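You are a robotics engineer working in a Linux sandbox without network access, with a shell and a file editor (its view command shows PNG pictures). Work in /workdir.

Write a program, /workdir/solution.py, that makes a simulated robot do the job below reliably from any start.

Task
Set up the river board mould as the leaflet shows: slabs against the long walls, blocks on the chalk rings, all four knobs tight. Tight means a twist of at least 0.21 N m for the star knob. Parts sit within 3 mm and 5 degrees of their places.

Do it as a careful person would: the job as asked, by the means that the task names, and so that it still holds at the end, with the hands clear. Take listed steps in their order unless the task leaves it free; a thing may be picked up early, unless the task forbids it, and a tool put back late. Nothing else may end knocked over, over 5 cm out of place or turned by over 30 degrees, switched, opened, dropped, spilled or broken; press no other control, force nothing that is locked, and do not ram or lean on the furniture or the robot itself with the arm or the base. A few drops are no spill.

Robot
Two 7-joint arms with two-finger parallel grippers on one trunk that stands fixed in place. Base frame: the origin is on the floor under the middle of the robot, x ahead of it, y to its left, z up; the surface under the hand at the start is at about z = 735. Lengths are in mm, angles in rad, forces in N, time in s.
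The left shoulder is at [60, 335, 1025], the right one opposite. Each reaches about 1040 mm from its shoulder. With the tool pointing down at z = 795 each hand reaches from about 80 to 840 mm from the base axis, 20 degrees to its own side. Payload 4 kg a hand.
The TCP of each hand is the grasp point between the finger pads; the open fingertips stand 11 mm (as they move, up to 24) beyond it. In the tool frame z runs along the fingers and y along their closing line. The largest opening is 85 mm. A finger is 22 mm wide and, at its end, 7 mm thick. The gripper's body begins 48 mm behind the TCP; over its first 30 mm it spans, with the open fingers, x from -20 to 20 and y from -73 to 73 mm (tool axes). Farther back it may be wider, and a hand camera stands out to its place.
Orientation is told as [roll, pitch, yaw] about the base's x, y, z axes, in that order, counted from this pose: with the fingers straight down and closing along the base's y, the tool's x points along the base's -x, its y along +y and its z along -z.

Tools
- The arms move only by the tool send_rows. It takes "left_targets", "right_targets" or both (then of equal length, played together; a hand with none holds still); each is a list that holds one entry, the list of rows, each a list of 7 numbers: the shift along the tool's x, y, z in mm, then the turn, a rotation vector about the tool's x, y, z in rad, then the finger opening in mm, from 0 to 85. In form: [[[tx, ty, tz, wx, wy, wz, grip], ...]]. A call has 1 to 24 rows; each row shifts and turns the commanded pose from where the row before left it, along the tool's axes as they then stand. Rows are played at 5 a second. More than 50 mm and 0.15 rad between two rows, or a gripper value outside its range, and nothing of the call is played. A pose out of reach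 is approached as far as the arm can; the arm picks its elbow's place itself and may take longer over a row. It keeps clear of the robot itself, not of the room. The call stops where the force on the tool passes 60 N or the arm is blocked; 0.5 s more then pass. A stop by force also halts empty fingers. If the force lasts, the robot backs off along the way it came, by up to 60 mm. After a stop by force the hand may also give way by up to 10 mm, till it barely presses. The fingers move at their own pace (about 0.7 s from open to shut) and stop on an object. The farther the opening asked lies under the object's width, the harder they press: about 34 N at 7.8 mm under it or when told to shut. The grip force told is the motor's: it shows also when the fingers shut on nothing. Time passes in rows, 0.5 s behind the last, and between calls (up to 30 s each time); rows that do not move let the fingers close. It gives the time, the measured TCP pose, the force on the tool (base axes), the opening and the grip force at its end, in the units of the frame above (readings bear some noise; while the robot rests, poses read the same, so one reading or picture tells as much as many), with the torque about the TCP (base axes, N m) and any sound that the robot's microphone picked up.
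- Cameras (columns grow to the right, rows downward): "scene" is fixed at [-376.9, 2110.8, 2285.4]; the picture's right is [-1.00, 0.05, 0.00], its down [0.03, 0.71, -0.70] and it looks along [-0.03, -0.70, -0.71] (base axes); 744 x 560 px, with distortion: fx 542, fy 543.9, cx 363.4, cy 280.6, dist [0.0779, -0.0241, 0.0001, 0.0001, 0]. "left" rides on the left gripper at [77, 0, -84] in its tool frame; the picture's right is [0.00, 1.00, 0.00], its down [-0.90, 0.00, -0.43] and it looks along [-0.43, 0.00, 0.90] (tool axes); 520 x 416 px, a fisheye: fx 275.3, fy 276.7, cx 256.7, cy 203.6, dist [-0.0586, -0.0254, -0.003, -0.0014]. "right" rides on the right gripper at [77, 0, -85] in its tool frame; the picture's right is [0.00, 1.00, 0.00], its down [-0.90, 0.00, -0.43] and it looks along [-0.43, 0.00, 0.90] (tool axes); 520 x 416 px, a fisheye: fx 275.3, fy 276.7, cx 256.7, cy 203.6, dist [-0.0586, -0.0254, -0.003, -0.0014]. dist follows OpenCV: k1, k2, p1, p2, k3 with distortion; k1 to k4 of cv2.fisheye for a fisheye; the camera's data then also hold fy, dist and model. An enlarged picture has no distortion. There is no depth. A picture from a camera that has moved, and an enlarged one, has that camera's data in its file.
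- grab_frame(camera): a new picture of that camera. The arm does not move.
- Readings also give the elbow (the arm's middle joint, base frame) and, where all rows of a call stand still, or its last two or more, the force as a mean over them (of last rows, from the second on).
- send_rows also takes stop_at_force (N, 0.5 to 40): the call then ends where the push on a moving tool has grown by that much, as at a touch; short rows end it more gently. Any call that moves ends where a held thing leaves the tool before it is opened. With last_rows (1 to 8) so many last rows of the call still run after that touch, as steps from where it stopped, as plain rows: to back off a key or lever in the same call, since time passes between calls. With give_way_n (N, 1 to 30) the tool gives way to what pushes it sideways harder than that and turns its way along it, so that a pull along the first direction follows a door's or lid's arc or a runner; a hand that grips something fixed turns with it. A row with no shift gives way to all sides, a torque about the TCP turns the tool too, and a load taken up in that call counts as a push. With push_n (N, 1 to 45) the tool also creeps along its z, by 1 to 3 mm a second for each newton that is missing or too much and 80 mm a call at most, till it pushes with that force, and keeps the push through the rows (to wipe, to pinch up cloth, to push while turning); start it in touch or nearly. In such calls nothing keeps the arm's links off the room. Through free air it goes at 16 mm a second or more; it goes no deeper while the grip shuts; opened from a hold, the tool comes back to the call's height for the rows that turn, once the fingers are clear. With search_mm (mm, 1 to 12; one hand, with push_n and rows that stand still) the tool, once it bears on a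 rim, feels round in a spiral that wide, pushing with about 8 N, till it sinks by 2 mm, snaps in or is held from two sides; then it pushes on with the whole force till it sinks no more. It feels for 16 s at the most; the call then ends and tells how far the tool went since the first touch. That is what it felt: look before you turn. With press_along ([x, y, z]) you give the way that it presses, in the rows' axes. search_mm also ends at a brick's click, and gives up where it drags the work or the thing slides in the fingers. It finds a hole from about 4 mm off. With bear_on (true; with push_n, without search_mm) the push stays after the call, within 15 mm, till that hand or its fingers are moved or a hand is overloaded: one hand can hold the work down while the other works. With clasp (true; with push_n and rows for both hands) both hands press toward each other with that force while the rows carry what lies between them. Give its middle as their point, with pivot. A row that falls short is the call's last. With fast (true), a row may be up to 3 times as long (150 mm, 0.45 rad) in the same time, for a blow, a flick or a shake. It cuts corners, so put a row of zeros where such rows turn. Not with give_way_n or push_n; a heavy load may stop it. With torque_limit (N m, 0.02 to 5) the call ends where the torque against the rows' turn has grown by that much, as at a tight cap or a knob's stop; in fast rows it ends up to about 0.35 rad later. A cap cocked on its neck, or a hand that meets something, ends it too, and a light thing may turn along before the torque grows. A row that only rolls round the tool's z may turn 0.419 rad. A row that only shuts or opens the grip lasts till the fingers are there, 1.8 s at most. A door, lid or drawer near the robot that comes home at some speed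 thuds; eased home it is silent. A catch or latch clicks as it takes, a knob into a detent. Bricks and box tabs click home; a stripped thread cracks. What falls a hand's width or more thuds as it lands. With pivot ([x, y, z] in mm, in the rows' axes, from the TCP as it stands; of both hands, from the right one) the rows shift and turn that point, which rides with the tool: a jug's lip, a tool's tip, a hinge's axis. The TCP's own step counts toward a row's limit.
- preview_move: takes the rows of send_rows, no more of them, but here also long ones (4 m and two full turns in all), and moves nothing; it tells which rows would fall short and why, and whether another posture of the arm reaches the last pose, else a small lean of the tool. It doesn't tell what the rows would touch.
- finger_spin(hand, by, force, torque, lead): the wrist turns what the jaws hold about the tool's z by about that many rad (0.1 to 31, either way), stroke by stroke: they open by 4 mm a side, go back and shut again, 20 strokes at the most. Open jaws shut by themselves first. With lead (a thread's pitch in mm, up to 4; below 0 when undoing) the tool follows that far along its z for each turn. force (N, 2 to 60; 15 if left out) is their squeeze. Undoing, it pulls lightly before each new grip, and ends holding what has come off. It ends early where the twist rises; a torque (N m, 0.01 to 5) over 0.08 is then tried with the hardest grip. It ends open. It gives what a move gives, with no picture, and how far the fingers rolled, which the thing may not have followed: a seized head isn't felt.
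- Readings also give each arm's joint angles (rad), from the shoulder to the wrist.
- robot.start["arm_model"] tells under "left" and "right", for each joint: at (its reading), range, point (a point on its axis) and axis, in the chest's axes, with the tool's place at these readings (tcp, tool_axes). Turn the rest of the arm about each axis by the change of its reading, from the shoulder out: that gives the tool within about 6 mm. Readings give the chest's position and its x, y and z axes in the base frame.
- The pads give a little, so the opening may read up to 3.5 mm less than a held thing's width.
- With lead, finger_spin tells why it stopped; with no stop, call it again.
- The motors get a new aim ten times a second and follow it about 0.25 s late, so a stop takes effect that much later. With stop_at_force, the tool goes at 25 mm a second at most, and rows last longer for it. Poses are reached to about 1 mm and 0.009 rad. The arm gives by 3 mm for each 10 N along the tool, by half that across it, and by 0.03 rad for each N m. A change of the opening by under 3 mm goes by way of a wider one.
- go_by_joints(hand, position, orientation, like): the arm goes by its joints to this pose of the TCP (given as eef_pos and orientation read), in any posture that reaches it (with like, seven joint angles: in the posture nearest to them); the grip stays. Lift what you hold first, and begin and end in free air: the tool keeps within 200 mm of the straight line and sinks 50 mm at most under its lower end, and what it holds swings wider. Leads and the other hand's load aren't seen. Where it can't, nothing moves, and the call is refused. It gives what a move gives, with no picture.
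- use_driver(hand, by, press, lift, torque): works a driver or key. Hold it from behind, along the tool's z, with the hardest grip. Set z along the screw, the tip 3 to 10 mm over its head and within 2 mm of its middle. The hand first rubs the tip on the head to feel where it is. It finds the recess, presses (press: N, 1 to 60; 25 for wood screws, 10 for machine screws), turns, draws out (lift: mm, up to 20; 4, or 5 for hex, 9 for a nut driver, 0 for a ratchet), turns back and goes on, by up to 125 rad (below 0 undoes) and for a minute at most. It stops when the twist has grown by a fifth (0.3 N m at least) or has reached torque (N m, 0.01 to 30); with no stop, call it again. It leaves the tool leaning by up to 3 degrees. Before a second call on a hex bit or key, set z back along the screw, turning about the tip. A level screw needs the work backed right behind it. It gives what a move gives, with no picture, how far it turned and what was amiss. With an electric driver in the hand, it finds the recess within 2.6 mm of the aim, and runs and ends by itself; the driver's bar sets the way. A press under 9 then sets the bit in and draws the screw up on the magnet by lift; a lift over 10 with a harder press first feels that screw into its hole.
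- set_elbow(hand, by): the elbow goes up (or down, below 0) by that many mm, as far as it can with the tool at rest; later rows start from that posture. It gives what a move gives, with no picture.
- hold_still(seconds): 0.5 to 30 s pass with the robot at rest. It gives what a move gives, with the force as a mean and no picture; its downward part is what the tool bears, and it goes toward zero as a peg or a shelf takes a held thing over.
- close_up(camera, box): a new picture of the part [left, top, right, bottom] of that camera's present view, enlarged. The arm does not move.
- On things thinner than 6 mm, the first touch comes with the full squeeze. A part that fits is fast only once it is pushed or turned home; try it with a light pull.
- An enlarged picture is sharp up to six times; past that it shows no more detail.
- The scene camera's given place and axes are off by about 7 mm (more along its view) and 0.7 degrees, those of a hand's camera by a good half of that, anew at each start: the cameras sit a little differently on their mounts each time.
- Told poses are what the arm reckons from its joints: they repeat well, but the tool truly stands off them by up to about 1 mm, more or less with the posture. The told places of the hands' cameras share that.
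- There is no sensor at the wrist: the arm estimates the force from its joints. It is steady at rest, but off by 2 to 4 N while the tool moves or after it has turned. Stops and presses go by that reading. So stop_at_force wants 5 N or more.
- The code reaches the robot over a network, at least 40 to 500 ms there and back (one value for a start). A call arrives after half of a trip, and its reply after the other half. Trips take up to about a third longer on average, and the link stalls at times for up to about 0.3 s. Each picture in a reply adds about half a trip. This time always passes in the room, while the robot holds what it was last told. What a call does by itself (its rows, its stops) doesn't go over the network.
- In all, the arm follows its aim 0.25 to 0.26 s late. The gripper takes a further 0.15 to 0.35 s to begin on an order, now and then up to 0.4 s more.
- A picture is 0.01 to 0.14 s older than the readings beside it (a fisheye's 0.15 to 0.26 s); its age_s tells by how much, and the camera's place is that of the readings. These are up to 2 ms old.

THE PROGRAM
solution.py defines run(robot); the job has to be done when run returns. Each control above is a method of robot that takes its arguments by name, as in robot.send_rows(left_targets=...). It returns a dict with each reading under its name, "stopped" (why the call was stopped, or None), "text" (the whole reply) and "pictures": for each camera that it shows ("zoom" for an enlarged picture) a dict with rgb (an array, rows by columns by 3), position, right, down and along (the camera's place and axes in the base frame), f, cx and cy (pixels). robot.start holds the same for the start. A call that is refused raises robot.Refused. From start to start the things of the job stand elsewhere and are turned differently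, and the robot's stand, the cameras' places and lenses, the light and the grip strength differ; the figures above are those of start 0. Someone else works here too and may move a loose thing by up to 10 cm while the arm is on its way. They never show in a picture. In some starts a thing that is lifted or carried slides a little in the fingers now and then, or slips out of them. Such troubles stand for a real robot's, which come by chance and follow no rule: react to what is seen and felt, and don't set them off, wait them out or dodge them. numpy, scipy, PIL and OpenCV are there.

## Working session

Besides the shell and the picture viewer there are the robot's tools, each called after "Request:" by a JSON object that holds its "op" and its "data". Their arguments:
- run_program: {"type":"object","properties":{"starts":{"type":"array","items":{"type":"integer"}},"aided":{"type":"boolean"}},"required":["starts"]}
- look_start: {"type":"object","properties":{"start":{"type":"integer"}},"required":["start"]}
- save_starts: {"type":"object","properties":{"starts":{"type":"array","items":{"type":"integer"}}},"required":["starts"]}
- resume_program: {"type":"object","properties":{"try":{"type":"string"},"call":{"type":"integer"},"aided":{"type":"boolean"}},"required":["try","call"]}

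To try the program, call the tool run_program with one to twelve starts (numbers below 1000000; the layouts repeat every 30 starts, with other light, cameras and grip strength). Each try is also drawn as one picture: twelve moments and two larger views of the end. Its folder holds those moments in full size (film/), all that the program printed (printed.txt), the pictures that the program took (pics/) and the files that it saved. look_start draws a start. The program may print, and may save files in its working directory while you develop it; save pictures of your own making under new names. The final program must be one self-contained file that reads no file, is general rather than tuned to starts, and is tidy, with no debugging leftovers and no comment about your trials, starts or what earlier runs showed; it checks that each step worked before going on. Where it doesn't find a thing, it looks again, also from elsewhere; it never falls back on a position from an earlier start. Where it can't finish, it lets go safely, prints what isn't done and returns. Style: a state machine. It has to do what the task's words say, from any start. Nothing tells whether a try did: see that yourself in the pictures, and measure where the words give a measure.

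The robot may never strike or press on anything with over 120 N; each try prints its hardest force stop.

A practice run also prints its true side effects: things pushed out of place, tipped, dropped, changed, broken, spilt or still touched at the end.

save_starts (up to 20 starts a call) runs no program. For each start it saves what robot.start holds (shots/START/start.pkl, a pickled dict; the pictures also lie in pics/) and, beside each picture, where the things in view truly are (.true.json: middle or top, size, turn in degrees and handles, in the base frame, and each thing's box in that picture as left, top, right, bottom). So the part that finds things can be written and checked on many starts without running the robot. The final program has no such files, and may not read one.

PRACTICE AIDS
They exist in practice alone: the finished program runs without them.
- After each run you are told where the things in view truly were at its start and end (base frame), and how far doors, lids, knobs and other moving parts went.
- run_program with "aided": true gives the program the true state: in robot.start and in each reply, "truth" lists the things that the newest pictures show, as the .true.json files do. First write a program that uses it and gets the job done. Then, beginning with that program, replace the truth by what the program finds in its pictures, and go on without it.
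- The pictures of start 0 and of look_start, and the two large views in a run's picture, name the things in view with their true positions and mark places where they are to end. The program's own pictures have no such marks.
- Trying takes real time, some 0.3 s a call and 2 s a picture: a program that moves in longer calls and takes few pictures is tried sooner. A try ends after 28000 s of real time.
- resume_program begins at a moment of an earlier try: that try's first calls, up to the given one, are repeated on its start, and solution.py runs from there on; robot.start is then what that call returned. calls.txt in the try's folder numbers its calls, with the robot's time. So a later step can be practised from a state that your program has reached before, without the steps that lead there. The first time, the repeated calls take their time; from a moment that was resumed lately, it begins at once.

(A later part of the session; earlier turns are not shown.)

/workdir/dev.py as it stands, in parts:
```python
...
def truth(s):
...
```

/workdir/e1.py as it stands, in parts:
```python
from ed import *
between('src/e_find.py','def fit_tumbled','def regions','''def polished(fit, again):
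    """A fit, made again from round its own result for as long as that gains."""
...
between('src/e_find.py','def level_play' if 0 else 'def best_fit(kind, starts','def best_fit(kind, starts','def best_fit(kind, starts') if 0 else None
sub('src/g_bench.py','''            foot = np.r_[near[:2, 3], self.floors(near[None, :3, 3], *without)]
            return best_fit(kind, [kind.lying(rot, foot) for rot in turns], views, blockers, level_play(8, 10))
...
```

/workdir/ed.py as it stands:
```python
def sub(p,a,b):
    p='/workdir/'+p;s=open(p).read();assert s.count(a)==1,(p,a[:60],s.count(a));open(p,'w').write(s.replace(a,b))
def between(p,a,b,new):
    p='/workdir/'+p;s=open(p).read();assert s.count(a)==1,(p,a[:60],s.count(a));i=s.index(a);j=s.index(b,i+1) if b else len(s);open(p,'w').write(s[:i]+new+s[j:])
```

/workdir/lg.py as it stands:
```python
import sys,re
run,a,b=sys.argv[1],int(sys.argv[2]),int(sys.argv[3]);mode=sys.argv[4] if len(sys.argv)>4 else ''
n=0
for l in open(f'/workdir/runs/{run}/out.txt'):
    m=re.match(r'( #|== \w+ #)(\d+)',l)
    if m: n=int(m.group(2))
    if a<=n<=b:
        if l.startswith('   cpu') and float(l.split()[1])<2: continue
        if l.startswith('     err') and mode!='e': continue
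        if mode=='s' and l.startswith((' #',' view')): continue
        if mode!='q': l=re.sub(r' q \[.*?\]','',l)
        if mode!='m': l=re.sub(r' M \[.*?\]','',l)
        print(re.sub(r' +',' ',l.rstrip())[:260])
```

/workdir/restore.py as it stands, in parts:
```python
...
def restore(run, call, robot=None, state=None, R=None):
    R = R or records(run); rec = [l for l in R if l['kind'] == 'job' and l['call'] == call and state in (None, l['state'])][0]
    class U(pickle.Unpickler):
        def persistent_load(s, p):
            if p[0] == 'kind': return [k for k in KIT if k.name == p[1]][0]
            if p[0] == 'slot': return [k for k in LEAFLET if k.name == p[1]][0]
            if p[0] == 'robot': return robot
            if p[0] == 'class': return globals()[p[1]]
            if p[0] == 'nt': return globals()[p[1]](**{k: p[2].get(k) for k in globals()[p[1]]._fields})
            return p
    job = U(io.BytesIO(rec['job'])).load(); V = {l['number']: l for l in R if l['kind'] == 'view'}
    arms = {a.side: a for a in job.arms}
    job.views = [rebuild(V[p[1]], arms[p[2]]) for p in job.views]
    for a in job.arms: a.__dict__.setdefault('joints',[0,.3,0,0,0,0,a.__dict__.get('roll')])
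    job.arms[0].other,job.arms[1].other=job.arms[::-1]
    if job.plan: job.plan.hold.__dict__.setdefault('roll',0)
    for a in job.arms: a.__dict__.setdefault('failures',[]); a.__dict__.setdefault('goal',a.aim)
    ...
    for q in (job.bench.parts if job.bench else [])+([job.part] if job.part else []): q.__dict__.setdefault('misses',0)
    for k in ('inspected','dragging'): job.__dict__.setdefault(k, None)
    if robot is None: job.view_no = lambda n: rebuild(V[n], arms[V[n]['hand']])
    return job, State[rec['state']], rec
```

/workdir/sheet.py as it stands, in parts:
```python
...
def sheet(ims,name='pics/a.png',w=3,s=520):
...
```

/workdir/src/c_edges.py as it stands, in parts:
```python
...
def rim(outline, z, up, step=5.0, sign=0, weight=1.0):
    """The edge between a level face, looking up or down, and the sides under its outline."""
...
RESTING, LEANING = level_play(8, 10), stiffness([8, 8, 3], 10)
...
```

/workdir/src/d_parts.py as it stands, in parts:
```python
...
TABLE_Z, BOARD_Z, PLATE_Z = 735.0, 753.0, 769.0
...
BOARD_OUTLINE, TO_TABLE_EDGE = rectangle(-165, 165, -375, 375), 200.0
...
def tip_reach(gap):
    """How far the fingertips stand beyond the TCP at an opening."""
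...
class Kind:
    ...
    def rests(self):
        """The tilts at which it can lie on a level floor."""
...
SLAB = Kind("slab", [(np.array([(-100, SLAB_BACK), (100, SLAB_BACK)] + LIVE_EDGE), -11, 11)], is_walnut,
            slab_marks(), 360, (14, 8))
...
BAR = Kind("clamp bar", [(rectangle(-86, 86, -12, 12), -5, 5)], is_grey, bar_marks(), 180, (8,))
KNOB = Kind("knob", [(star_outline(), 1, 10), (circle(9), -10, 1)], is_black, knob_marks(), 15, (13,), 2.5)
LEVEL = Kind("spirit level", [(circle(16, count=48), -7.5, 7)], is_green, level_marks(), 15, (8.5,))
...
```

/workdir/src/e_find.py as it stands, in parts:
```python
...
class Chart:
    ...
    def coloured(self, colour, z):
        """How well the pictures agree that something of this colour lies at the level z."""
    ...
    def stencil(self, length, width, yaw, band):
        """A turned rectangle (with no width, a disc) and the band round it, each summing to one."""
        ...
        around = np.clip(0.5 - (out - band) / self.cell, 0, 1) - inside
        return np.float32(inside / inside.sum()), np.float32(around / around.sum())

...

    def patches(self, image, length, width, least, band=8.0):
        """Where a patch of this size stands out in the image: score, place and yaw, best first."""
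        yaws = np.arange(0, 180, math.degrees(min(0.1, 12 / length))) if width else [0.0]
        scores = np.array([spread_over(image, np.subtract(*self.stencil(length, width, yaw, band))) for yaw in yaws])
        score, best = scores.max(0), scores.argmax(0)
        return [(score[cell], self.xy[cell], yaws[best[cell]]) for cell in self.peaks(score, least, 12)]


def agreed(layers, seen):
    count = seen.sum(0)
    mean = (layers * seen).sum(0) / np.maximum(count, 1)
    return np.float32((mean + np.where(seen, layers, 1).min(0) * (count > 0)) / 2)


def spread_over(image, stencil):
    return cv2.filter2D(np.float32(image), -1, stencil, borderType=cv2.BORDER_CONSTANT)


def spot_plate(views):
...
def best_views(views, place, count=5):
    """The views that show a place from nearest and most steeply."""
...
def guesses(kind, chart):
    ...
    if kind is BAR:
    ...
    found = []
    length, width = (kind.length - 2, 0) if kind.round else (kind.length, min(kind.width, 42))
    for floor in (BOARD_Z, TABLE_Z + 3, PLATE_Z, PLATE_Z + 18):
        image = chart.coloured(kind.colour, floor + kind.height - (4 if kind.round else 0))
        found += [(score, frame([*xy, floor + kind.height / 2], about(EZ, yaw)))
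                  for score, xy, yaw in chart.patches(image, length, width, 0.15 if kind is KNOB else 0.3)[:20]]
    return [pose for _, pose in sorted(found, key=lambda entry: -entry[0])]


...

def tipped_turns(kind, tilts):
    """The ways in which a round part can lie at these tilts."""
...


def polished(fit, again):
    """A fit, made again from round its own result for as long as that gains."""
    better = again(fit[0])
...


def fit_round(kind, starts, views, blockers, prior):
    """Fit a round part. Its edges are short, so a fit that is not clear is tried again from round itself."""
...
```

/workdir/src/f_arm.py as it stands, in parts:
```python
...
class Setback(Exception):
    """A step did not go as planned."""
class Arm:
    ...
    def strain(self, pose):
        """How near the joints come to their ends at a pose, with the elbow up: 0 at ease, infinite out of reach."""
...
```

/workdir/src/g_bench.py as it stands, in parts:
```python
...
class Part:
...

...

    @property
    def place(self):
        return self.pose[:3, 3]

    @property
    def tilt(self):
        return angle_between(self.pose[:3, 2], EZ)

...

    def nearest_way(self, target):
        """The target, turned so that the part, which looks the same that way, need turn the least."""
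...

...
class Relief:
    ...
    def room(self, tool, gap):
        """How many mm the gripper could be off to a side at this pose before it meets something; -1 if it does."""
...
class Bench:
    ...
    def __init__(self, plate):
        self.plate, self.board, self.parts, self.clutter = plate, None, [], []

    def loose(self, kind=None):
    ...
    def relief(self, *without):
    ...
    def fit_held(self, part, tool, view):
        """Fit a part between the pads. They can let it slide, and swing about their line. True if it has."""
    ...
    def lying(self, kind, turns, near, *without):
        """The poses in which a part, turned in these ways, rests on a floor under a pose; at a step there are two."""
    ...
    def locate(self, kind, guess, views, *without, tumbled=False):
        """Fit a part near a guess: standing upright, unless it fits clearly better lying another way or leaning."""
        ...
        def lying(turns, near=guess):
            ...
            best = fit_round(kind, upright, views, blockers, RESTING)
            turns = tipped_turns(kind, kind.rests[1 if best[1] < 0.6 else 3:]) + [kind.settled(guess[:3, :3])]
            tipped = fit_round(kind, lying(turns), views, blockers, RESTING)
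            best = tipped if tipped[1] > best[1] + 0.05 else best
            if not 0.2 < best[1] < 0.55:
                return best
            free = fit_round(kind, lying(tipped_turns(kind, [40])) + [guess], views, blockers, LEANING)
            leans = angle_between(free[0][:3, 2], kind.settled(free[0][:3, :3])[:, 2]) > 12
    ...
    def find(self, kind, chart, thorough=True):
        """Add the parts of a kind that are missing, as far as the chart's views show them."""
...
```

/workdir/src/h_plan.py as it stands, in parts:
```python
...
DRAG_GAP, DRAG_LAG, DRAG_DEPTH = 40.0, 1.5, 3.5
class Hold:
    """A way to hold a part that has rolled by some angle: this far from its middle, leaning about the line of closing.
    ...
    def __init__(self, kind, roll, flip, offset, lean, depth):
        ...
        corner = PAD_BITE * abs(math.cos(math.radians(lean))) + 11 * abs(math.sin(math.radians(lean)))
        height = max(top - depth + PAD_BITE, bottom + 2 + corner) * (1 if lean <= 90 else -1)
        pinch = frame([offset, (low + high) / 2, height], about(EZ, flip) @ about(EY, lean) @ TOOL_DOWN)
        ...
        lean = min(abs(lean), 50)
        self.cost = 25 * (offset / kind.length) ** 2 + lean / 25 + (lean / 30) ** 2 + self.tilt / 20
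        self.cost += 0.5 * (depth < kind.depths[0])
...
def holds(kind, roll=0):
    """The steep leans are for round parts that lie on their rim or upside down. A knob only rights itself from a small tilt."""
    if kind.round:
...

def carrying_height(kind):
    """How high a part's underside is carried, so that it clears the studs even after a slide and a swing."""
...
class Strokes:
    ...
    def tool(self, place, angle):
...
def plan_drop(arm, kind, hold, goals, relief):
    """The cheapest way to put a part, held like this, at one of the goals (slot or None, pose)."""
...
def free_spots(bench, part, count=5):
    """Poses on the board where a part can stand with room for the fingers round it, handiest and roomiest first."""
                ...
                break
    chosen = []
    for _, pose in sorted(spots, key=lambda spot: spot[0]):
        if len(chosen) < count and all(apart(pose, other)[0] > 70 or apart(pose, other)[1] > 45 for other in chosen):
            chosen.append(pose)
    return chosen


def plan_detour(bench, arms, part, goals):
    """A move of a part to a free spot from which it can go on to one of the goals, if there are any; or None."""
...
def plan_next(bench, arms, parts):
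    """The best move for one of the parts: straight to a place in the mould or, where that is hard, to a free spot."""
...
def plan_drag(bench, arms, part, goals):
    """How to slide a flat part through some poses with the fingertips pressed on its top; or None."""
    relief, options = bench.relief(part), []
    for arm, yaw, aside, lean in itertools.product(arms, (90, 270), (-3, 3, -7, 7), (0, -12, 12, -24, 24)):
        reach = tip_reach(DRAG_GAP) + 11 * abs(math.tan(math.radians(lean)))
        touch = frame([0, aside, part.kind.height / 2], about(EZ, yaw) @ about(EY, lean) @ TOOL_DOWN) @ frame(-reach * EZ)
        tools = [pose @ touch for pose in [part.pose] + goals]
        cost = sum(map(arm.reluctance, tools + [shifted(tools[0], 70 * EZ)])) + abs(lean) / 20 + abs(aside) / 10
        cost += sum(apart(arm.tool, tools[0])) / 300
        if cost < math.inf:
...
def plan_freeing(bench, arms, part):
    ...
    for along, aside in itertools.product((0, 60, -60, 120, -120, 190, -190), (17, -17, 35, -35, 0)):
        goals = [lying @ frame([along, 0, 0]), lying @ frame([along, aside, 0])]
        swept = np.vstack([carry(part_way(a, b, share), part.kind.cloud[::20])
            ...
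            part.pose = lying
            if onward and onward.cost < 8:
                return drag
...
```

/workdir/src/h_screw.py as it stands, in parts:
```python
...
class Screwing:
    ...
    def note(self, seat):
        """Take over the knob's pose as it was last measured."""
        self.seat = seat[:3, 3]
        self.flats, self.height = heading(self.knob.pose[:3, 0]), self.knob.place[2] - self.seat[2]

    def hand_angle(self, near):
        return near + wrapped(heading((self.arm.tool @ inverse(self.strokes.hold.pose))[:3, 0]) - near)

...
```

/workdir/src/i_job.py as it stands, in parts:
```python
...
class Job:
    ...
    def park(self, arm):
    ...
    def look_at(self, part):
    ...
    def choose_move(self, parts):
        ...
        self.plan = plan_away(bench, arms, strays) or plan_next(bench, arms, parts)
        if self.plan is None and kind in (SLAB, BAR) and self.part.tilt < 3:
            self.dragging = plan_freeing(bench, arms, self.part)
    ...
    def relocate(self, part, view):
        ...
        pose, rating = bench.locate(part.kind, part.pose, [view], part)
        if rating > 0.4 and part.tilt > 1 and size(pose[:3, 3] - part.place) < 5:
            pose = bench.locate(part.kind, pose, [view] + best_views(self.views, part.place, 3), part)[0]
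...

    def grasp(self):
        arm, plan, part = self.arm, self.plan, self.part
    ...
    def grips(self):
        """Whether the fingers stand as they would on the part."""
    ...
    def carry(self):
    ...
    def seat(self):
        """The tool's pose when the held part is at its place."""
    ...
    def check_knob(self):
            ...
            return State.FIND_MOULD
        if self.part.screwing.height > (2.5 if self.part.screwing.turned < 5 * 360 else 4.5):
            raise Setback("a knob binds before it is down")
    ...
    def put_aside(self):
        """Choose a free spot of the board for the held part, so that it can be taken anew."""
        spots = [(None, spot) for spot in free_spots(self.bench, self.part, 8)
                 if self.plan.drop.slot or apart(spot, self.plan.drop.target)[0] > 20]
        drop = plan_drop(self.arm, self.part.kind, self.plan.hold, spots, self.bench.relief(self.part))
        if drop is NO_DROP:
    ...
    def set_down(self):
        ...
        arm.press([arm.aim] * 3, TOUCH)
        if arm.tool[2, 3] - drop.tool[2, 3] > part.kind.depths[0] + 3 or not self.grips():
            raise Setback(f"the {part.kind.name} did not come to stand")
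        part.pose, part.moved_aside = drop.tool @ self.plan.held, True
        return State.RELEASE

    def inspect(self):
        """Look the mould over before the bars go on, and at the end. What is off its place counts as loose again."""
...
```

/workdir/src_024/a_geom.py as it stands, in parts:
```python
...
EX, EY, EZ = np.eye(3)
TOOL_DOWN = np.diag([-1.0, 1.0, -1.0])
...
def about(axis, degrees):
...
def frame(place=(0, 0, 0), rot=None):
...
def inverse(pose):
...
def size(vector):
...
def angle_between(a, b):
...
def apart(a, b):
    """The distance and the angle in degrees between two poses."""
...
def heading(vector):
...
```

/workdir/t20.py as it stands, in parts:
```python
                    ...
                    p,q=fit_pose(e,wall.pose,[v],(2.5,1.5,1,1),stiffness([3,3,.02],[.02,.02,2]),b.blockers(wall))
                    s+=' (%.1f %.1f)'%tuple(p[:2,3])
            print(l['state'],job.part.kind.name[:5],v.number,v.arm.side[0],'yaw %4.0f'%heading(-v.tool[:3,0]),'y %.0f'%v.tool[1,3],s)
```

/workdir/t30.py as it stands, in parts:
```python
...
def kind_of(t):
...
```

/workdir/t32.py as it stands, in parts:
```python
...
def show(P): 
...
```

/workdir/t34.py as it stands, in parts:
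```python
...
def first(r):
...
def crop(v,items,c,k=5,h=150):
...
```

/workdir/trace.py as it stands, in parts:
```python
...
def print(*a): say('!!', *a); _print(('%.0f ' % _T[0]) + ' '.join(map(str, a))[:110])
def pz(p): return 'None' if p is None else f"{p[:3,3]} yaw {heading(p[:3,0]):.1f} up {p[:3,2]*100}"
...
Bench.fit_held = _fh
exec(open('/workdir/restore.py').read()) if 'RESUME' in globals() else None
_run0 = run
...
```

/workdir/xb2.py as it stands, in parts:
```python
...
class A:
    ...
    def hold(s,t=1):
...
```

```bash
cd /workdir && python lg.py 027_start151 505 557 s | grep -v "| plate\|^ plate"| cut -c1-160 | head -50; python lg.py 027_start167 628 905 s | grep -v "^ plate"| cut -c1-190 | head -90
```

```text
== CHECK_KNOB #510 t 1088
== CHOOSE #512 t 1088
== SEARCH #512 t 1088
 part spirit level [ 348.11 -173.14 760.5 ] yaw 0.3 up [ 0. 0. 100.] 0.61
 part knob [290.56 1.18 748.8 ] yaw -70.9 up [-94.5 -32.7 0. ] 0.62
 cpu 6.0
== CHOOSE #519 t 1110
== SEARCH #519 t 1110
 part spirit level [ 348.11 -173.14 760.5 ] yaw 0.3 up [ 0. 0. 100.] 0.61
 part knob [290.97 0.65 748.8 ] yaw -137.7 up [-90.41 -42.74 0. ] 0.60
 cpu 14.5
== CHOOSE #527 t 1138
== SEARCH #527 t 1138
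 part spirit level [ 348.11 -173.14 760.5 ] yaw 0.3 up [ 0. 0. 100.] 0.61
 part knob [291.9 1.74 748.8 ] yaw -69.7 up [-93.76 -34.77 -0. ] 0.61
 cpu 7.7
== CHOOSE #534 t 1174
== SEARCH #534 t 1174
 part spirit level [ 348.11 -173.14 760.5 ] yaw 0.3 up [ 0. 0. 100.] 0.61
 part knob [290.58 1.22 748.8 ] yaw -73.2 up [-95.72 -28.95 0. ] 0.62
 cpu 3.8
== CHOOSE #541 t 1202
 plan knob [290.58 1.22 748.8 ] yaw -73.2 up [-95.72 -28.95 0. ] r0.62 left cost 20.1 hold [17.15 0. 8.77] lean 75 roll 0 open 32/34/44 None
== APPROACH #541 t 1202
 plan knob [290.39 0.87 748.8 ] yaw -73.0 up [-95.64 -29.21 -0. ] r0.76 left cost 17.3 hold [17.15 0. 8.77] lean 75 roll 0 open 32/36/44 None
 cpu 4.5
== GRASP #544 t 1217
== CARRY #548 t 1230
== SET_DOWN #551 t 1245
== RELEASE #554 t 1253
== CHECK #556 t 1257
 cpu 5.5
== CHOOSE #557 t 1257
 plan knob [390.2 61.41 763. ] yaw -90.3 up [ -0. -0. 100.] r0.48 left cost 2.9 hold [ 0. 0. 20.76] lean 0 roll 0 open 32/48/44 far right knob
== APPROACH #557 t 1257
 knob [ 68. -55. 60.] yaw -139.2 up [ -0.01 -0.02 100. ] r0.91 far right knob | plate [679.53 -56.08 769.01] yaw 0.3 up [ 0 turned 2102 h -0.3
== CHECK_KNOB #628 t 1338
 knob [ 68. -55.19 60.71] yaw 33.1 up [ -0.03 -0.03 100. ] r0.91 far right knob | plate [680.22 -56.08 769.01] yaw -0.0 up [ turned 2102 h 0.7
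== CHOOSE #630 t 1338
 plan knob [ 433.19 -130.17 748.8 ] yaw -97.8 up [-99.08 13.54 -0. ] r0.54 left cost 14.6 hold [17.15 0. 8.77] lean 75 roll 0 open 32/48/44 None
 cpu 2.4
== APPROACH #630 t 1338
 plan knob [ 433.61 -128.22 748.8 ] yaw -102.6 up [-97.6 21.77 0. ] r0.56 left cost 7.5 hold [17.15 0. 8.77] lean 75 roll 0 open 32/48/44 None
 cpu 10.9
== GRASP #633 t 1351
 knob [-246.54 -71.99 -20.24] yaw -102.4 up [-97.66 21.5 -0. ] r0.56 None | plate [680.22 -56.08 769.01] yaw -0.0 up [
== CARRY #637 t 1370
 knob [-246.54 -71.99 -20.24] yaw -102.4 up [-97.66 21.5 -0. ] r0.56 None | plate [680.22 -56.08 769.01] yaw -0.0 up [
== SET_DOWN #640 t 1384
 knob [-129.71 61.28 -4.03] yaw 90.9 up [12.93 22.4 96.6 ] r0.56 None | plate [680.22 -56.08 769.01] yaw -0.0 up [
== RELEASE #643 t 1392
 knob [-129.71 61.28 -4.03] yaw 90.9 up [12.93 22.4 96.6 ] r0.56 None | plate [680.22 -56.08 769.01] yaw -0.0 up [
== CHECK #645 t 1396
 knob [-129.71 61.28 -4.03] yaw 90.9 up [12.93 22.4 96.6 ] r0.56 None | plate [680.22 -56.08 769.01] yaw -0.0 up [
== SEARCH #646 t 1396
 part spirit level [ 498.79 -302.42 760.5 ] yaw -0.8 up [ 0. 0. 100.] 0.68
 part knob [549.25 1.88 762.99] yaw 30.4 up [ -0. -0. 100.] 0.60
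 cpu 17.1
== CHOOSE #653 t 1418
 plan knob [549.25 1.88 762.99] yaw 30.4 up [ -0. -0. 100.] r0.60 left cost 6.4 hold [ 6.07 0. 19.69] lean 20 roll 0 open 32/48/44 far left knob
== APPROACH #653 t 1418
 plan knob [549.01 1.45 763. ] yaw 89.4 up [ 0. 0. 100.] r0.62 left cost 6.1 hold [ 6.07 0. 19.69] lean 20 roll 0 open 32/48/44 far left knob
== GRASP #655 t 1441
 knob [-131.69 57.81 -6.1 ] yaw 92.3 up [ -0.11 0.15 100. ] r0.62 None | plate [680.22 -56.08 769.01] yaw -0.0 up [
== CARRY #660 t 1449
 knob [-131.69 57.81 -6.1 ] yaw 92.3 up [ -0.11 0.15 100. ] r0.62 None | plate [680.22 -56.08 769.01] yaw -0.0 up [
== ALIGN #661 t 1453
 held shift [ 0.29 -0.2 -0.08] turn [ 0.04 -0.03 -0.04] r0.90
 held shift [-0.2 0.05 0.1 ] turn [0.13 0.05 0.04] r0.89
 knob [66.68 55.14 91.44] yaw 90.0 up [ -0.27 -0.04 100. ] r0.89 None | plate [682.16 -55.07 769.01] yaw 0.1 up [ 0
== INSERT #667 t 1457
 knob [66.68 55.14 91.44] yaw 90.0 up [ -0.27 -0.04 100. ] r0.89 None | plate [682.16 -55.07 769.01] yaw 0.1 up [ 0
== START_THREAD #668 t 1460
 knob [67.14 54.54 65.34] yaw -19.7 up [ 0.13 1.86 99.98] r0.89 far left knob | plate [682.16 -55.07 769.01] yaw 0.1 up [ 0 turned 0 h 5.3
== SPIN #670 t 1467
 knob [68. 55. 60.] yaw 121.6 up [ -0.01 -0.02 100. ] r0.89 far left knob | plate [682.16 -55.07 769.01] yaw 0.1 up [ 0 turned 2160 h -0.7
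== TIGHTEN #827 t 1760
 knob [68. 55. 60.] yaw 168.9 up [ -0.01 -0.02 100. ] r0.89 far left knob | plate [682.16 -55.07 769.01] yaw 0.1 up [ 0 turned 2184 h -0.7
== CHECK_KNOB #835 t 1772
 knob [67.06 56.06 62.77] yaw -14.2 up [ -0.02 0.02 100. ] r0.89 far left knob | plate [681.86 -54.85 769.01] yaw -0.2 up [ turned 2184 h 2.8
== CHOOSE #837 t 1772
 plan knob [749.07 1.05 831.76] yaw -14.3 up [ -0.01 0.04 100. ] r0.89 left cost 6.1 hold [ 6.07 0. 19.69] lean 20 roll 0 open 32/48/44 far left knob
== REGRIP #837 t 1772
 knob [-67.94 55.09 59.81] yaw 6.7 up [ -0. 0. 100.] r0.93 near left knob | plate [680.77 -53.26 769.01] yaw 0.3 up [ 0 turned 2230 h -0.2
== TIGHTEN #842 t 1782
 knob [-68. 55. 60.] yaw -111.1 up [ -0.01 -0.02 100. ] r0.93 near left knob | plate [680.77 -53.26 769.01] yaw 0.3 up [ 0 turned 2246 h -0.2
== CHECK_KNOB #849 t 1791
 knob [-67.49 55.16 60.45] yaw 3.5 up [ 0.03 0.02 100. ] r0.93 near left knob | plate [680.14 -53.3 769.01] yaw 0.3 up [ 0 turned 2246 h 0.4
== CHOOSE #851 t 1791
 plan knob [746.91 3.13 831.76] yaw -13.9 up [ -0.01 0.04 100. ] r0.89 left cost 6.1 hold [ 6.07 0. 19.69] lean 20 roll 0 open 32/48/44 far left knob
== REGRIP #851 t 1791
 knob [68.37 55.54 62.04] yaw 46.5 up [ -0.02 0.02 100. ] r0.89 far left knob | plate [680.9 -54.38 769.01] yaw 0.2 up [ 0 turned 2184 h 2.0
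== TIGHTEN #855 t 1799
 knob [68. 55. 61.99] yaw 161.7 up [ -0.01 -0.02 100. ] r0.89 far left knob | plate [680.9 -54.38 769.01] yaw 0.2 up [ 0 turned 2200 h 2.0
== CHECK_KNOB #862 t 1808
 knob [67.14 56.58 62.72] yaw -19.3 up [ -0.02 0.04 100. ] r0.89 far left knob | plate [681.75 -55.25 769.01] yaw -0.1 up [ turned 2200 h 2.7
== CHOOSE #864 t 1808
 plan knob [748.99 1.22 831.71] yaw -19.4 up [ -0.01 0.06 100. ] r0.89 left cost 6.1 hold [ 6.07 0. 19.69] lean 20 roll 0 open 32/48/44 far left knob
== REGRIP #864 t 1808
 knob [ 67.77 -54.07 64.08] yaw 41.1 up [ -0.01 -0.01 100. ] r0.91 far right knob | plate [680.39 -55.31 769.01] yaw 0.6 up [ 0 turned 2102 h 4.1
== TIGHTEN #869 t 1822
 knob [ 68. -55. 64.04] yaw -136.7 up [ -0.01 -0.02 100. ] r0.91 far right knob | plate [680.39 -55.31 769.01] yaw 0.6 up [ 0 turned 2118 h 4.0
== CHECK_KNOB #876 t 1831
!! CHECK_KNOB: a knob binds before it is down
 knob [ 68.45 -56.09 64.59] yaw 36.9 up [ 0.02 -0.01 100. ] r0.91 far right knob | plate [680.09 -54.77 769.01] yaw 1.2 up [ 0 turned 2118 h 4.6
== RECOVER #878 t 1831
 knob [ 68.45 -56.09 64.59] yaw 36.9 up [ 0.02 -0.01 100. ] r0.91 far right knob | plate [680.09 -54.77 769.01] yaw 1.2 up [ 0 turned 2118 h 4.6
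== CHOOSE #880 t 1834
 plan knob [746.01 3.23 831.71] yaw -18.1 up [ -0.01 0.06 100. ] r0.89 left cost 6.1 hold [ 6.07 0. 19.69] lean 20 roll 0 open 32/48/44 far left knob
== REGRIP #880 t 1834
 knob [ 67.81 -54.7 63.93] yaw 38.9 up [ -0.01 -0.02 100. ] r0.91 far right knob | plate [680.1 -55.41 769.01] yaw 1.0 up [ 0 turned 2118 h 3.9
== TIGHTEN #884 t 1841
 knob [ 68. -55. 63.9] yaw -141.6 up [ -0.01 -0.02 100. ] r0.91 far right knob | plate [680.1 -55.41 769.01] yaw 1.0 up [ 0 turned 2126 h 3.9
== CHECK_KNOB #890 t 1849
 knob [ 68.06 -54.92 63.76] yaw 36.5 up [ -0.01 -0.01 100. ] r0.91 far right knob | plate [679.89 -55.97 769.01] yaw 1.2 up [ 0 turned 2126 h 3.8
== CHOOSE #892 t 1849
 plan knob [745.83 2.02 831.71] yaw -18.1 up [ -0.02 0.06 100. ] r0.89 left cost 6.1 hold [ 6.07 0. 19.69] lean 20 roll 0 open 32/48/44 far left knob
== REGRIP #892 t 1849
 knob [-67.9 -54.82 60.69] yaw 53.3 up [ -0.02 -0.01 100. ] r0.83 near right knob | plate [679.67 -54.99 769.01] yaw 0.1 up [ 0 turned 2246 h 0.7
== TIGHTEN #896 t 1858
 knob [-68. -55. 60.66] yaw -67.2 up [ -0.01 -0.02 100. ] r0.83 near right knob | plate [679.67 -54.99 769.01] yaw 0.1 up [ 0 turned 2254 h 0.7
== CHECK_KNOB #902 t 1866
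 knob [-67.45 -55.12 59.69] yaw -3.0 up [ -0. 0. 100.] r0.83 near right knob | plate [679.28 -54.94 769.01] yaw 0.2 up [ 0 turned 2254 h -0.3
== CHOOSE #904 t 1866
 plan spirit level [ 498.79 -302.42 760.5 ] yaw -0.8 up [ 0. 0. 100.] r0.68 right cost 0.9 hold [ 0. 0. 22.31] lean 0 roll 0 open 32/48/42 spirit level
```

```bash
cd /workdir && cat > p1.py <<'EOF'
from ed import *
between('src/e_find.py','    def patches(','def agreed(','''    def patches(self, image, length, width, least, band=8.0):
        """Where a rectangle of this size stands out in the image: score, place and yaw, best first."""
        yaws = np.arange(0, 180, math.degrees(min(0.1, 12 / length)))
        scores = np.array([spread_over(image, np.subtract(*self.stencil(length, width, yaw, band))) for yaw in yaws])
        score, best = scores.max(0), scores.argmax(0)
        return [(score[cell], self.xy[cell], yaws[best[cell]]) for cell in self.peaks(score, least, 12)]

    def spots(self, image, diameter, least):
        """The same for a disc, which has to stand out on all its sides."""
        inside, around = self.stencil(diameter, 0, 0, 8.0)
        bearings = np.arctan2(*(np.indices(around.shape) - len(around) // 2))
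        sides = [around * np.maximum(0, np.cos(bearings - angle)) ** 2 for angle in np.arange(8) * np.pi / 4]
        beside = np.array([spread_over(image, side / side.sum()) for side in sides])
        score = spread_over(image, inside) - (beside.mean(0) + beside.max(0)) / 2
        return [(score[cell], self.xy[cell], 0.0) for cell in self.peaks(score, least, 12)]


''')
sub('src/e_find.py','''    return cv2.filter2D(np.float32(image), -1, stencil, borderType=cv2.BORDER_CONSTANT)''','''    return cv2.filter2D(np.float32(image), -1, np.float32(stencil), borderType=cv2.BORDER_REPLICATE)''')
sub('src/e_find.py','''return np.float32(inside / inside.sum()), np.float32(around / around.sum())''','''return inside / inside.sum(), around / around.sum()''')
between('src/e_find.py','''    length, width = (kind.length - 2, 0) if kind.round''','''    return [pose for _, pose in sorted(found''','''    for floor in (BOARD_Z, TABLE_Z + 3, PLATE_Z, PLATE_Z + 18):
        image = chart.coloured(kind.colour, floor + kind.height - (4 if kind.round else 0))
        peaks = (chart.spots(image, kind.length - 2, 0.12 if kind is KNOB else 0.2) if kind.round else
                 chart.patches(image, kind.length, min(kind.width, 42), 0.3))
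        found += [(score, frame([*xy, floor + kind.height / 2], about(EZ, yaw))) for score, xy, yaw in peaks[:40]]
''')
# holds
sub('src/h_plan.py','(1 if lean <= 90 else -1)','(1 if lean < 135 else -1)')
between('src/h_plan.py','''    """The steep leans are for round''','def carrying_height(','''    """The steep leans are for round parts that lie on their rim or upside down; those can also be held by their top end."""
    if kind.round:
        choices = [*itertools.product([0], (0, -5, 5), (-20, -10, 0, 10, 15, 20, 30), kind.depths),
                   *itertools.product([0], (0, -5, 5), (45, 60, 75, 90, 105), (kind.depths[0], kind.depths[0] - 7)),
                   (0, 0, 150, kind.depths[0])]
    else:
        offsets = np.linspace(-1, 1, 13) * min(kind.length / 2 - 10, 90)
        choices = itertools.product((0, 180), offsets, (-20, -10, 0, 10, 20, 30, 40), kind.depths[:1 if roll else 2])
    return [Hold(kind, roll, *choice) for choice in choices]


''')
sub('src/h_plan.py','''(lean / 30) ** 2 + self.tilt / 20''','''(lean / 30) ** 2 + (self.tilt / 17) ** 2''')
# drags of rolled parts
between('src/h_plan.py','''    relief, options = bench.relief(part), []
    for arm, yaw, aside, lean''','''        cost = sum(map(arm.reluctance''','''    relief, options = bench.relief(part), []
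    top = frame(rot=about(EX, part.roll)) @ frame((part.kind.width if part.roll % 180 else part.kind.height) / 2 * EZ)
    for arm, yaw, aside, lean in itertools.product(arms, (90, 270), (-3, 3, -7, 7), (0, -12, 12, -24, 24)):
        reach = tip_reach(DRAG_GAP) + 11 * abs(math.tan(math.radians(lean)))
        touch = top @ frame(aside * EY, about(EZ, yaw) @ about(EY, lean) @ TOOL_DOWN) @ frame(-reach * EZ)
        tools = [pose @ touch for pose in [part.pose] + goals]
''')
sub('src/h_plan.py','''        goals = [lying @ frame([along, 0, 0]), lying @ frame([along, aside, 0])]''','''        goals = [lying @ frame(about(EX, part.roll) @ shift) for shift in ([along, 0, 0], [along, aside, 0])]''')
sub('src/h_plan.py','''            if onward and onward.cost < 8:''','''            if onward and onward.cost < (14 if part.roll else 8):''')
sub('src/i_job.py','''        if self.plan is None and kind in (SLAB, BAR) and self.part.tilt < 3:''','''        if self.plan is None and self.part.lies_flat:''')
sub('src/g_bench.py','''    def nearest_way(''','''    @property
    def lies_flat(self):
        """Whether it is a long part that lies level on a broad side."""
        kind, level = self.kind, angle_between(self.pose[:3, :3] @ about(EX, self.roll)[:, 2], EZ) < 3
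        return level and not kind.round and (kind.width < kind.height) == (self.roll % 180 > 0)

    def nearest_way(''')
# set-down check
between('src/i_job.py','''        if arm.tool[2, 3] - drop.tool[2, 3] > part.kind.depths[0] + 3''','''        part.pose, part.moved_aside''','''        early = arm.tool[2, 3] - drop.tool[2, 3]
        if early > part.kind.depths[0] + 3 or not self.grips() or early > 4 and self.stands_on_something():
            self.bench.uneven.append(drop.target)
            raise Setback(f"the {part.kind.name} did not come to stand")
''')
sub('src/i_job.py','''    def inspect(self):''','''    def stands_on_something(self):
        """Whether the held part shows clear of the board although it bears on something."""
        part, arm = self.part, self.arm
        part.pose = arm.tool @ self.held
        self.bench.fit_held(part, arm.tool, self.look_at(part))
        return part.rating > 0.6 and carry(part.pose, part.kind.cloud)[:, 2].min() > BOARD_Z + 5

    def inspect(self):''')
between('src/i_job.py','''        spots = [(None, spot) for spot in free_spots(self.bench, self.part, 8)''','''        drop = plan_drop(self.arm''','''        spots = [(None, spot) for spot in free_spots(self.bench, self.part, 8)]
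''')
sub('src/g_bench.py','''        self.plate, self.board, self.parts, self.clutter = plate, None, [], []''','''        self.plate, self.board, self.parts, self.clutter, self.uneven = plate, None, [], [], []''')
between('src/h_plan.py','''    chosen = []
    for _, pose in sorted(spots''','def plan_detour(','''    chosen = []
    for _, pose in sorted(spots, key=lambda spot: spot[0]):
        if len(chosen) < count and all(apart(pose, other)[0] > 70 or apart(pose, other)[1] > 45 for other in chosen + bench.uneven):
            chosen.append(pose)
    return chosen


''')
between('src/i_job.py','''        if rating > 0.4 and part.tilt > 1''','    def grasp(','''        if rating < (0.4 if part.kind.round else np.clip(part.rating - 0.1, 0.4, 0.55)):
            return False
        if part.tilt > 1 and size(pose[:3, 3] - part.place) < 5:
            pose = bench.locate(part.kind, pose, [view] + best_views(self.views, part.place, 3), part)[0]
        part.pose, part.rating = pose, rating
        return True

''')
sub('src/h_screw.py','''        """Take over the knob's pose as it was last measured."""''','''        """Take over the knob's pose as it was last measured. After five turns the thread tells its height better."""''')
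sub('src/h_screw.py','''self.knob.place[2] - self.seat[2]
''','''self.knob.place[2] - self.seat[2]
        if self.turned > 5 * 360:
            self.height = min(self.height, 1.0)
''')
sub('src/i_job.py','''> (2.5 if self.part.screwing.turned < 5 * 360 else 4.5):''','''> 2.5:''')
sub('restore.py','''    for k in ('inspected','dragging')''','''    if job.bench: job.bench.__dict__.setdefault('uneven',[])
    for k in ('inspected','dragging')''')
EOF
python p1.py && cat t30.py | head -30; cat > t38.py <<'EOF'
from t34 import *
for r in sys.argv[1:]:
    job,B,ch=first(r);t0=time.time();B.find(KNOB,ch);B.find(LEVEL,ch);[park(a) for a in job.arms];print(r[9:],'%.0fs'%(time.time()-t0),[(*p.place[:2].round().astype(int).tolist(),round(p.tilt),float(round(p.rating,2))) for p in B.loose(KNOB)+B.loose(LEVEL)])
    B.parts=[p for p in B.parts if p.tilt>10 and p.kind.round]
    for p in list(B.parts):
        t0=time.time();P=plan_next(B,job.arms,[p]) if p.kind is KNOB else plan_detour(B,job.arms,p,[]);print('    ',show(P),P and P.hold.pose[:3,3],'%.0fs'%(time.time()-t0),flush=True)
EOF
(timeout 570 python t38.py 027_start145 027_start151 027_start152 027_start170 027_start163 > o1.txt 2>&1 & timeout 570 python t38.py 027_start167 024_start140 024_start142 021_start131 027_start169 027_start149 > o2.txt 2>&1; wait); cat o1.txt o2.txt
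```

```text
from dev import *
import time
NAMES={'long mould wall':LONG_WALL,'short mould wall':SHORT_WALL,'live-edge walnut slab':SLAB,'hold-down block':BLOCK,'star knob':KNOB}
def kind_of(t):
    n=t['name']
    return NAMES.get(n) or (BAR if 'bar' in n else LEVEL if 'level' in n else None)
def report(B,T,only=None):
    T=[t for t in T if kind_of(t)];used=set();o=[]
    for p in B.parts:
        if only and p not in only: continue
        c=[(size(np.array(t['centre'])-p.place),i) for i,t in enumerate(T) if kind_of(t) is p.kind]
        d,i=min(c);t=T[i]
        if d<25: used.add(i)
        if d>2.5 or p.tilt>1 or t.get('tilt',0)>3 or only: o.append(f"{p.kind.name} r{p.rating:.2f} d{(p.place-t['centre']).round()} tilt {p.tilt:.0f}/{t.get('tilt',0)}")
    if not only: o+=[f"MISSED {t['name']} {t.get('tilt',0)}" for i,t in enumerate(T) if i not in used]
    return o
def stock(B,views):
    B.parts=B.seated();chart=Chart(views,B.plate[:2,3]-(265,540),B.plate[:2,3]+(200,560),3.0)
    for k in KIT: B.find(k,chart)
if __name__=='__main__':
  for r in ('025_start16','025_start15','025_start6'):
    R=records(r);call=[l['call'] for l in R if l['kind']=='job'][-1];job,_,_=restore(r,call,R=R);T=[l for l in R if l['kind']=='truth'][0]['things']
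    B=job.bench;t0=time.time();stock(B,job.views);print(r,'%.0fs'%(time.time()-t0),*report(B,T),sep='\n  ')
    full=list(B.parts)
    for l in R:
        if l['kind']!='case': continue
        k=kind_of(l['thing']);c=np.array(l['thing']['centre']);V=[job.view_no(n) for n in l['views']]
        B.parts=[p for p in full if size(p.place-c)>25];n=len(B.parts);t0=time.time();ch=Chart(V[:3],c[:2]-220,c[:2]+220,2.5)
        B.find(k,ch)
        new=B.parts[n:];o=report(B,T,new) if new else ['NONE '+k.name]
145 52s [(258, 91, 0, 0.55), (235, 6, 90, 0.54), (287, -86, 0, 0.49), (287, -178, 0, 0.45), (321, -315, 0, 0.52)]
     knob t90 l c13.5 lean90 off0 sp8 picktilt 0 -> [532. 139. 778.] z[-0.22 -0.84 -0.5 ] c1.7 [17.76  0.    3.  ] 2s
151 23s [(314, -45, 0, 0.64), (317, 134, 0, 0.63), (338, -103, 0, 0.59), (290, 0, 90, 0.58), (348, -173, 0, 0.61)]
     knob t90 l c14.8 lean75 off0 sp4 picktilt 15 -> [384.  55. 784.] z[ 0.43  0.75 -0.5 ] c2.5 [17.15  0.   14.6 ] 3s
152 42s [(416, 16, 0, 0.68), (385, 150, 90, 0.62), (439, -37, 0, 0.59), (414, -122, 0, 0.57), (437, -212, 0, 0.64)]
     knob t90 r c11.3 lean75 off0 sp8 picktilt 15 -> [494. -42. 778.] z[ 0.43 -0.75 -0.5 ] c1.3 [17.15  0.    8.77] 3s
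170 16s [(328, 32, 90, 0.63), (390, 110, 0, 0.61), (373, -105, 0, 0.58), (339, -207, 90, 0.58), (401, -159, 0, 0.67)]
     knob t90 l c11.7 lean75 off0 sp8 picktilt 15 -> [389. -96. 778.] z[-0.61 -0.61 -0.5 ] c1.3 [17.15  0.    8.77] 3s
     knob t90 l c11.9 lean75 off0 sp8 picktilt 15 -> [443.  -7. 784.] z[ 0.43  0.75 -0.5 ] c1.4 [17.15  0.   14.6 ] 2s
163 38s [(345, 120, 0, 0.63), (316, 190, 0, 0.58), (355, 4, 0, 0.55), (309, -21, 0, 0.54), (293, 37, 52, 0.53)]
     spirit level t52 l c5.5 lean45 off0 sp8 picktilt 9 -> [ 409. -127.  779.] z[-0.5  -0.5  -0.71] c0.7 [12.59  0.   19.11] 1s
167 13s [(457, 51, 0, 0.65), (506, -236, 0, 0.65), (488, -21, 0, 0.62), (433, -130, 90, 0.54), (499, -302, 0, 0.68)]
     knob t90 l c10.8 lean75 off0 sp8 picktilt 15 -> [543.  -7. 778.] z[ 0.43  0.75 -0.5 ] c0.8 [17.15  0.    8.77] 2s
140 17s [(373, -107, 0, 0.64), (339, -209, 90, 0.62), (392, 110, 0, 0.61), (327, 33, 180, 0.48), (401, -160, 0, 0.76)]
     knob t90 l c11.7 lean75 off0 sp8 picktilt 15 -> [389. -96. 784.] z[-0.61 -0.61 -0.5 ] c1.3 [17.15  0.   14.6 ] 3s
     knob t180 r c40.1 lean150 off0 sp8 picktilt 30 -> [437.  18. 776.] z[ 0.61 -0.61 -0.5 ] c1.5 [  8.88   0.   -18.38] 2s
142 19s [(289, -36, 90, 0.61), (309, -179, 0, 0.6), (338, 95, 0, 0.6), (311, -87, 0, 0.59), (361, -284, 0, 0.67)]
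     None None 1s
131 27s [(359, -180, 0, 0.66), (336, -38, 57, 0.65), (387, 46, 0, 0.62), (360, -236, 0, 0.61), (402, -290, 0, 0.64)]
     knob t57 l c9.3 lean45 off0 sp8 picktilt 12 -> [429. -81. 786.] z[ 0.61  0.36 -0.71] c0.7 [12.56  0.   22.56] 2s
169 10s [(335, 147, 0, 0.64), (351, -158, 0, 0.63), (324, 46, 0, 0.61), (338, -37, 0, 0.59), (287, -229, 90, 0.74)]
     spirit level t90 l c11.2 lean75 off0 sp8 picktilt 15 -> [384.  54. 780.] z[ 0.43  0.75 -0.5 ] c2.5 [17.2   0.   11.29] 1s
149 35s [(456, 48, 0, 0.62), (449, 111, 0, 0.62), (438, -37, 0, 0.55), (389, -64, 90, 0.5), (433, -270, 0, 0.55)]
     knob t90 r c13.3 lean75 off0 sp4 picktilt 15 -> [489.  61. 784.] z[ 0.75 -0.43 -0.5 ] c1.1 [17.15  0.   14.6 ] 3s
```

```bash
cd /workdir && cat > p1.py <<'EOF'
from ed import *
between('src/g_bench.py','''            turns = tipped_turns(kind, kind.rests[1 if''','''            best = tipped if tipped[1]''','''            tipped = max((fit_round(kind, lying(tipped_turns(kind, tilt, guess)), views, blockers, RESTING)
                          for tilt in kind.rests[1:] if best[1] < 0.6 or tilt == 180), key=lambda fit: fit[1], default=best)
''')
sub('src/g_bench.py','lying(tipped_turns(kind, [40])) + [guess]','lying(tipped_turns(kind, 40, guess)) + [guess]')
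between('src/e_find.py','def tipped_turns(','def polished(','''def tipped_turns(kind, tilt, guess):
    """The ways in which a round part can lie at a tilt, beginning with the way that it is guessed to lean."""
    first = heading(guess[:3, 2])
    return [about(EZ, first + yaw) @ about(EY, tilt) @ about(EZ, spin)
            for yaw in range(0, 360 if tilt < 180 else 30, 30) for spin in ((0, 30) if kind is KNOB else (0,))]


''')
EOF
python p1.py; cat > t36.py <<'EOF'
from t34 import *
job,B,ch=first('024_start142');B.find(KNOB,ch);[park(a) for a in job.arms];p=[p for p in B.loose(KNOB) if p.tilt>10][0];B.parts=[p]
print(pz(p.pose),pz(B.board),carry(inverse(B.board),p.place));R=B.relief(p)
for h in holds(KNOB):
  for spin in KNOB.spins:
    t=p.pose@frame(rot=about(EZ,spin))@h.pose
    if t[2,2]<-.7 and abs(t[2,1])<.14: print(h.lean,h.offset,h.pose[:3,3],spin,'%.1f %.1f'%tuple(a.strain(t) for a in job.arms),[R.room(t,h.width+2*s) for s in (8,4,2,1)],t[:3,3])
print([t for t in truth(142) if kind_of(t) is KNOB and t['tilt']])
sheet([crop(v,[(KNOB.edges[::3],p.pose),(rim(BOARD_OUTLINE,0,1,3),B.board)],p.place) for v in best_views(job.views,p.place,4)],w=4,s=300)
EOF
python t36.py
```

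```text
[289.4  -35.81 748.8 ] yaw -40.15 up [-64.48 -76.43  -0.  ] [470.6  -24.85 752.99] yaw 0.11 up [ -0.   0. 100.] [-181.21  -10.62   -4.19]
45 0 [12.56  0.   16.58] 150 inf inf [-1, -1, -1, -1] [278.71 -48.48 761.36]
45 0 [12.56  0.   22.56] 150 inf inf [-1, -1, -1, -1] [274.86 -53.05 761.36]
60 0 [15.38  0.   13.41] 150 1.9 inf [-1, -1, -1, -1] [280.76 -46.06 764.18]
60 0 [15.38  0.   18.88] 150 inf inf [-1, -1, -1, -1] [277.23 -50.24 764.18]
75 0 [17.15  0.    8.77] 150 0.0 inf [-1, -1, -1, -1] [283.75 -42.52 765.95]
75 0 [17.15  0.   14.6 ] 150 0.0 inf [-1, -1, -1, -1] [279.99 -46.97 765.95]
90 0 [17.76  0.    3.  ] 150 0.0 inf [-1, -1, -1, -1] [287.47 -38.1  766.56]
90 0 [17.76  0.   10.  ] 150 0.0 inf [-1, -1, -1, -1] [282.96 -43.45 766.56]
105 0 [17.15  0.   -0.42] 150 0.0 inf [-1, -1, -1, -1] [289.67 -35.49 765.95]
105 0 [17.15  0.    5.4 ] 150 0.0 inf [-1, -1, -1, -1] [285.92 -39.94 765.95]
45 -5 [ 7.56  0.   16.58] 150 inf inf [-1, -1, -1, -1] [278.71 -48.48 756.36]
45 -5 [ 7.56  0.   22.56] 150 inf inf [-1, -1, -1, -1] [274.86 -53.05 756.36]
60 -5 [10.38  0.   13.41] 150 1.9 inf [-1, -1, -1, -1] [280.76 -46.06 759.18]
60 -5 [10.38  0.   18.88] 150 inf inf [-1, -1, -1, -1] [277.23 -50.24 759.18]
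75 -5 [12.15  0.    8.77] 150 0.0 inf [-1, -1, -1, -1] [283.75 -42.52 760.95]
75 -5 [12.15  0.   14.6 ] 150 0.0 inf [-1, -1, -1, -1] [279.99 -46.97 760.95]
90 -5 [12.76  0.    3.  ] 150 0.0 inf [-1, -1, -1, -1] [287.47 -38.1  761.56]
90 -5 [12.76  0.   10.  ] 150 0.0 inf [-1, -1, -1, -1] [282.96 -43.45 761.56]
105 -5 [12.15  0.   -0.42] 150 0.0 inf [-1, -1, -1, -1] [289.67 -35.49 760.95]
105 -5 [12.15  0.    5.4 ] 150 0.0 inf [-1, -1, -1, -1] [285.92 -39.94 760.95]
45 5 [17.56  0.   16.58] 150 inf inf [-1, -1, -1, -1] [278.71 -48.48 766.36]
45 5 [17.56  0.   22.56] 150 inf inf [-1, -1, -1, -1] [274.86 -53.05 766.36]
60 5 [20.38  0.   13.41] 150 1.9 inf [-1, -1, -1, -1] [280.76 -46.06 769.18]
60 5 [20.38  0.   18.88] 150 inf inf [-1, -1, -1, -1] [277.23 -50.24 769.18]
75 5 [22.15  0.    8.77] 150 0.0 inf [-1, -1, -1, -1] [283.75 -42.52 770.95]
75 5 [22.15  0.   14.6 ] 150 0.0 inf [-1, -1, -1, -1] [279.99 -46.97 770.95]
90 5 [22.76  0.    3.  ] 150 0.0 inf [-1, -1, -1, -1] [287.47 -38.1  771.56]
90 5 [22.76  0.   10.  ] 150 0.0 inf [-1, -1, -1, -1] [282.96 -43.45 771.56]
105 5 [22.15  0.   -0.42] 150 0.0 inf [-1, -1, -1, -1] [289.67 -35.49 770.95]
105 5 [22.15  0.    5.4 ] 150 0.0 inf [-1, -1, -1, -1] [285.92 -39.94 770.95]
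[{'name': 'star knob', 'centre': [289.0, -36.0, 749.0], 'size': [32.0, 28.0, 20.0], 'yaw': 136.0, 'tilt': 90, 'foot_top_z': [728.0, 770.0], 'box': [356, -9, 387, 16]}]
```

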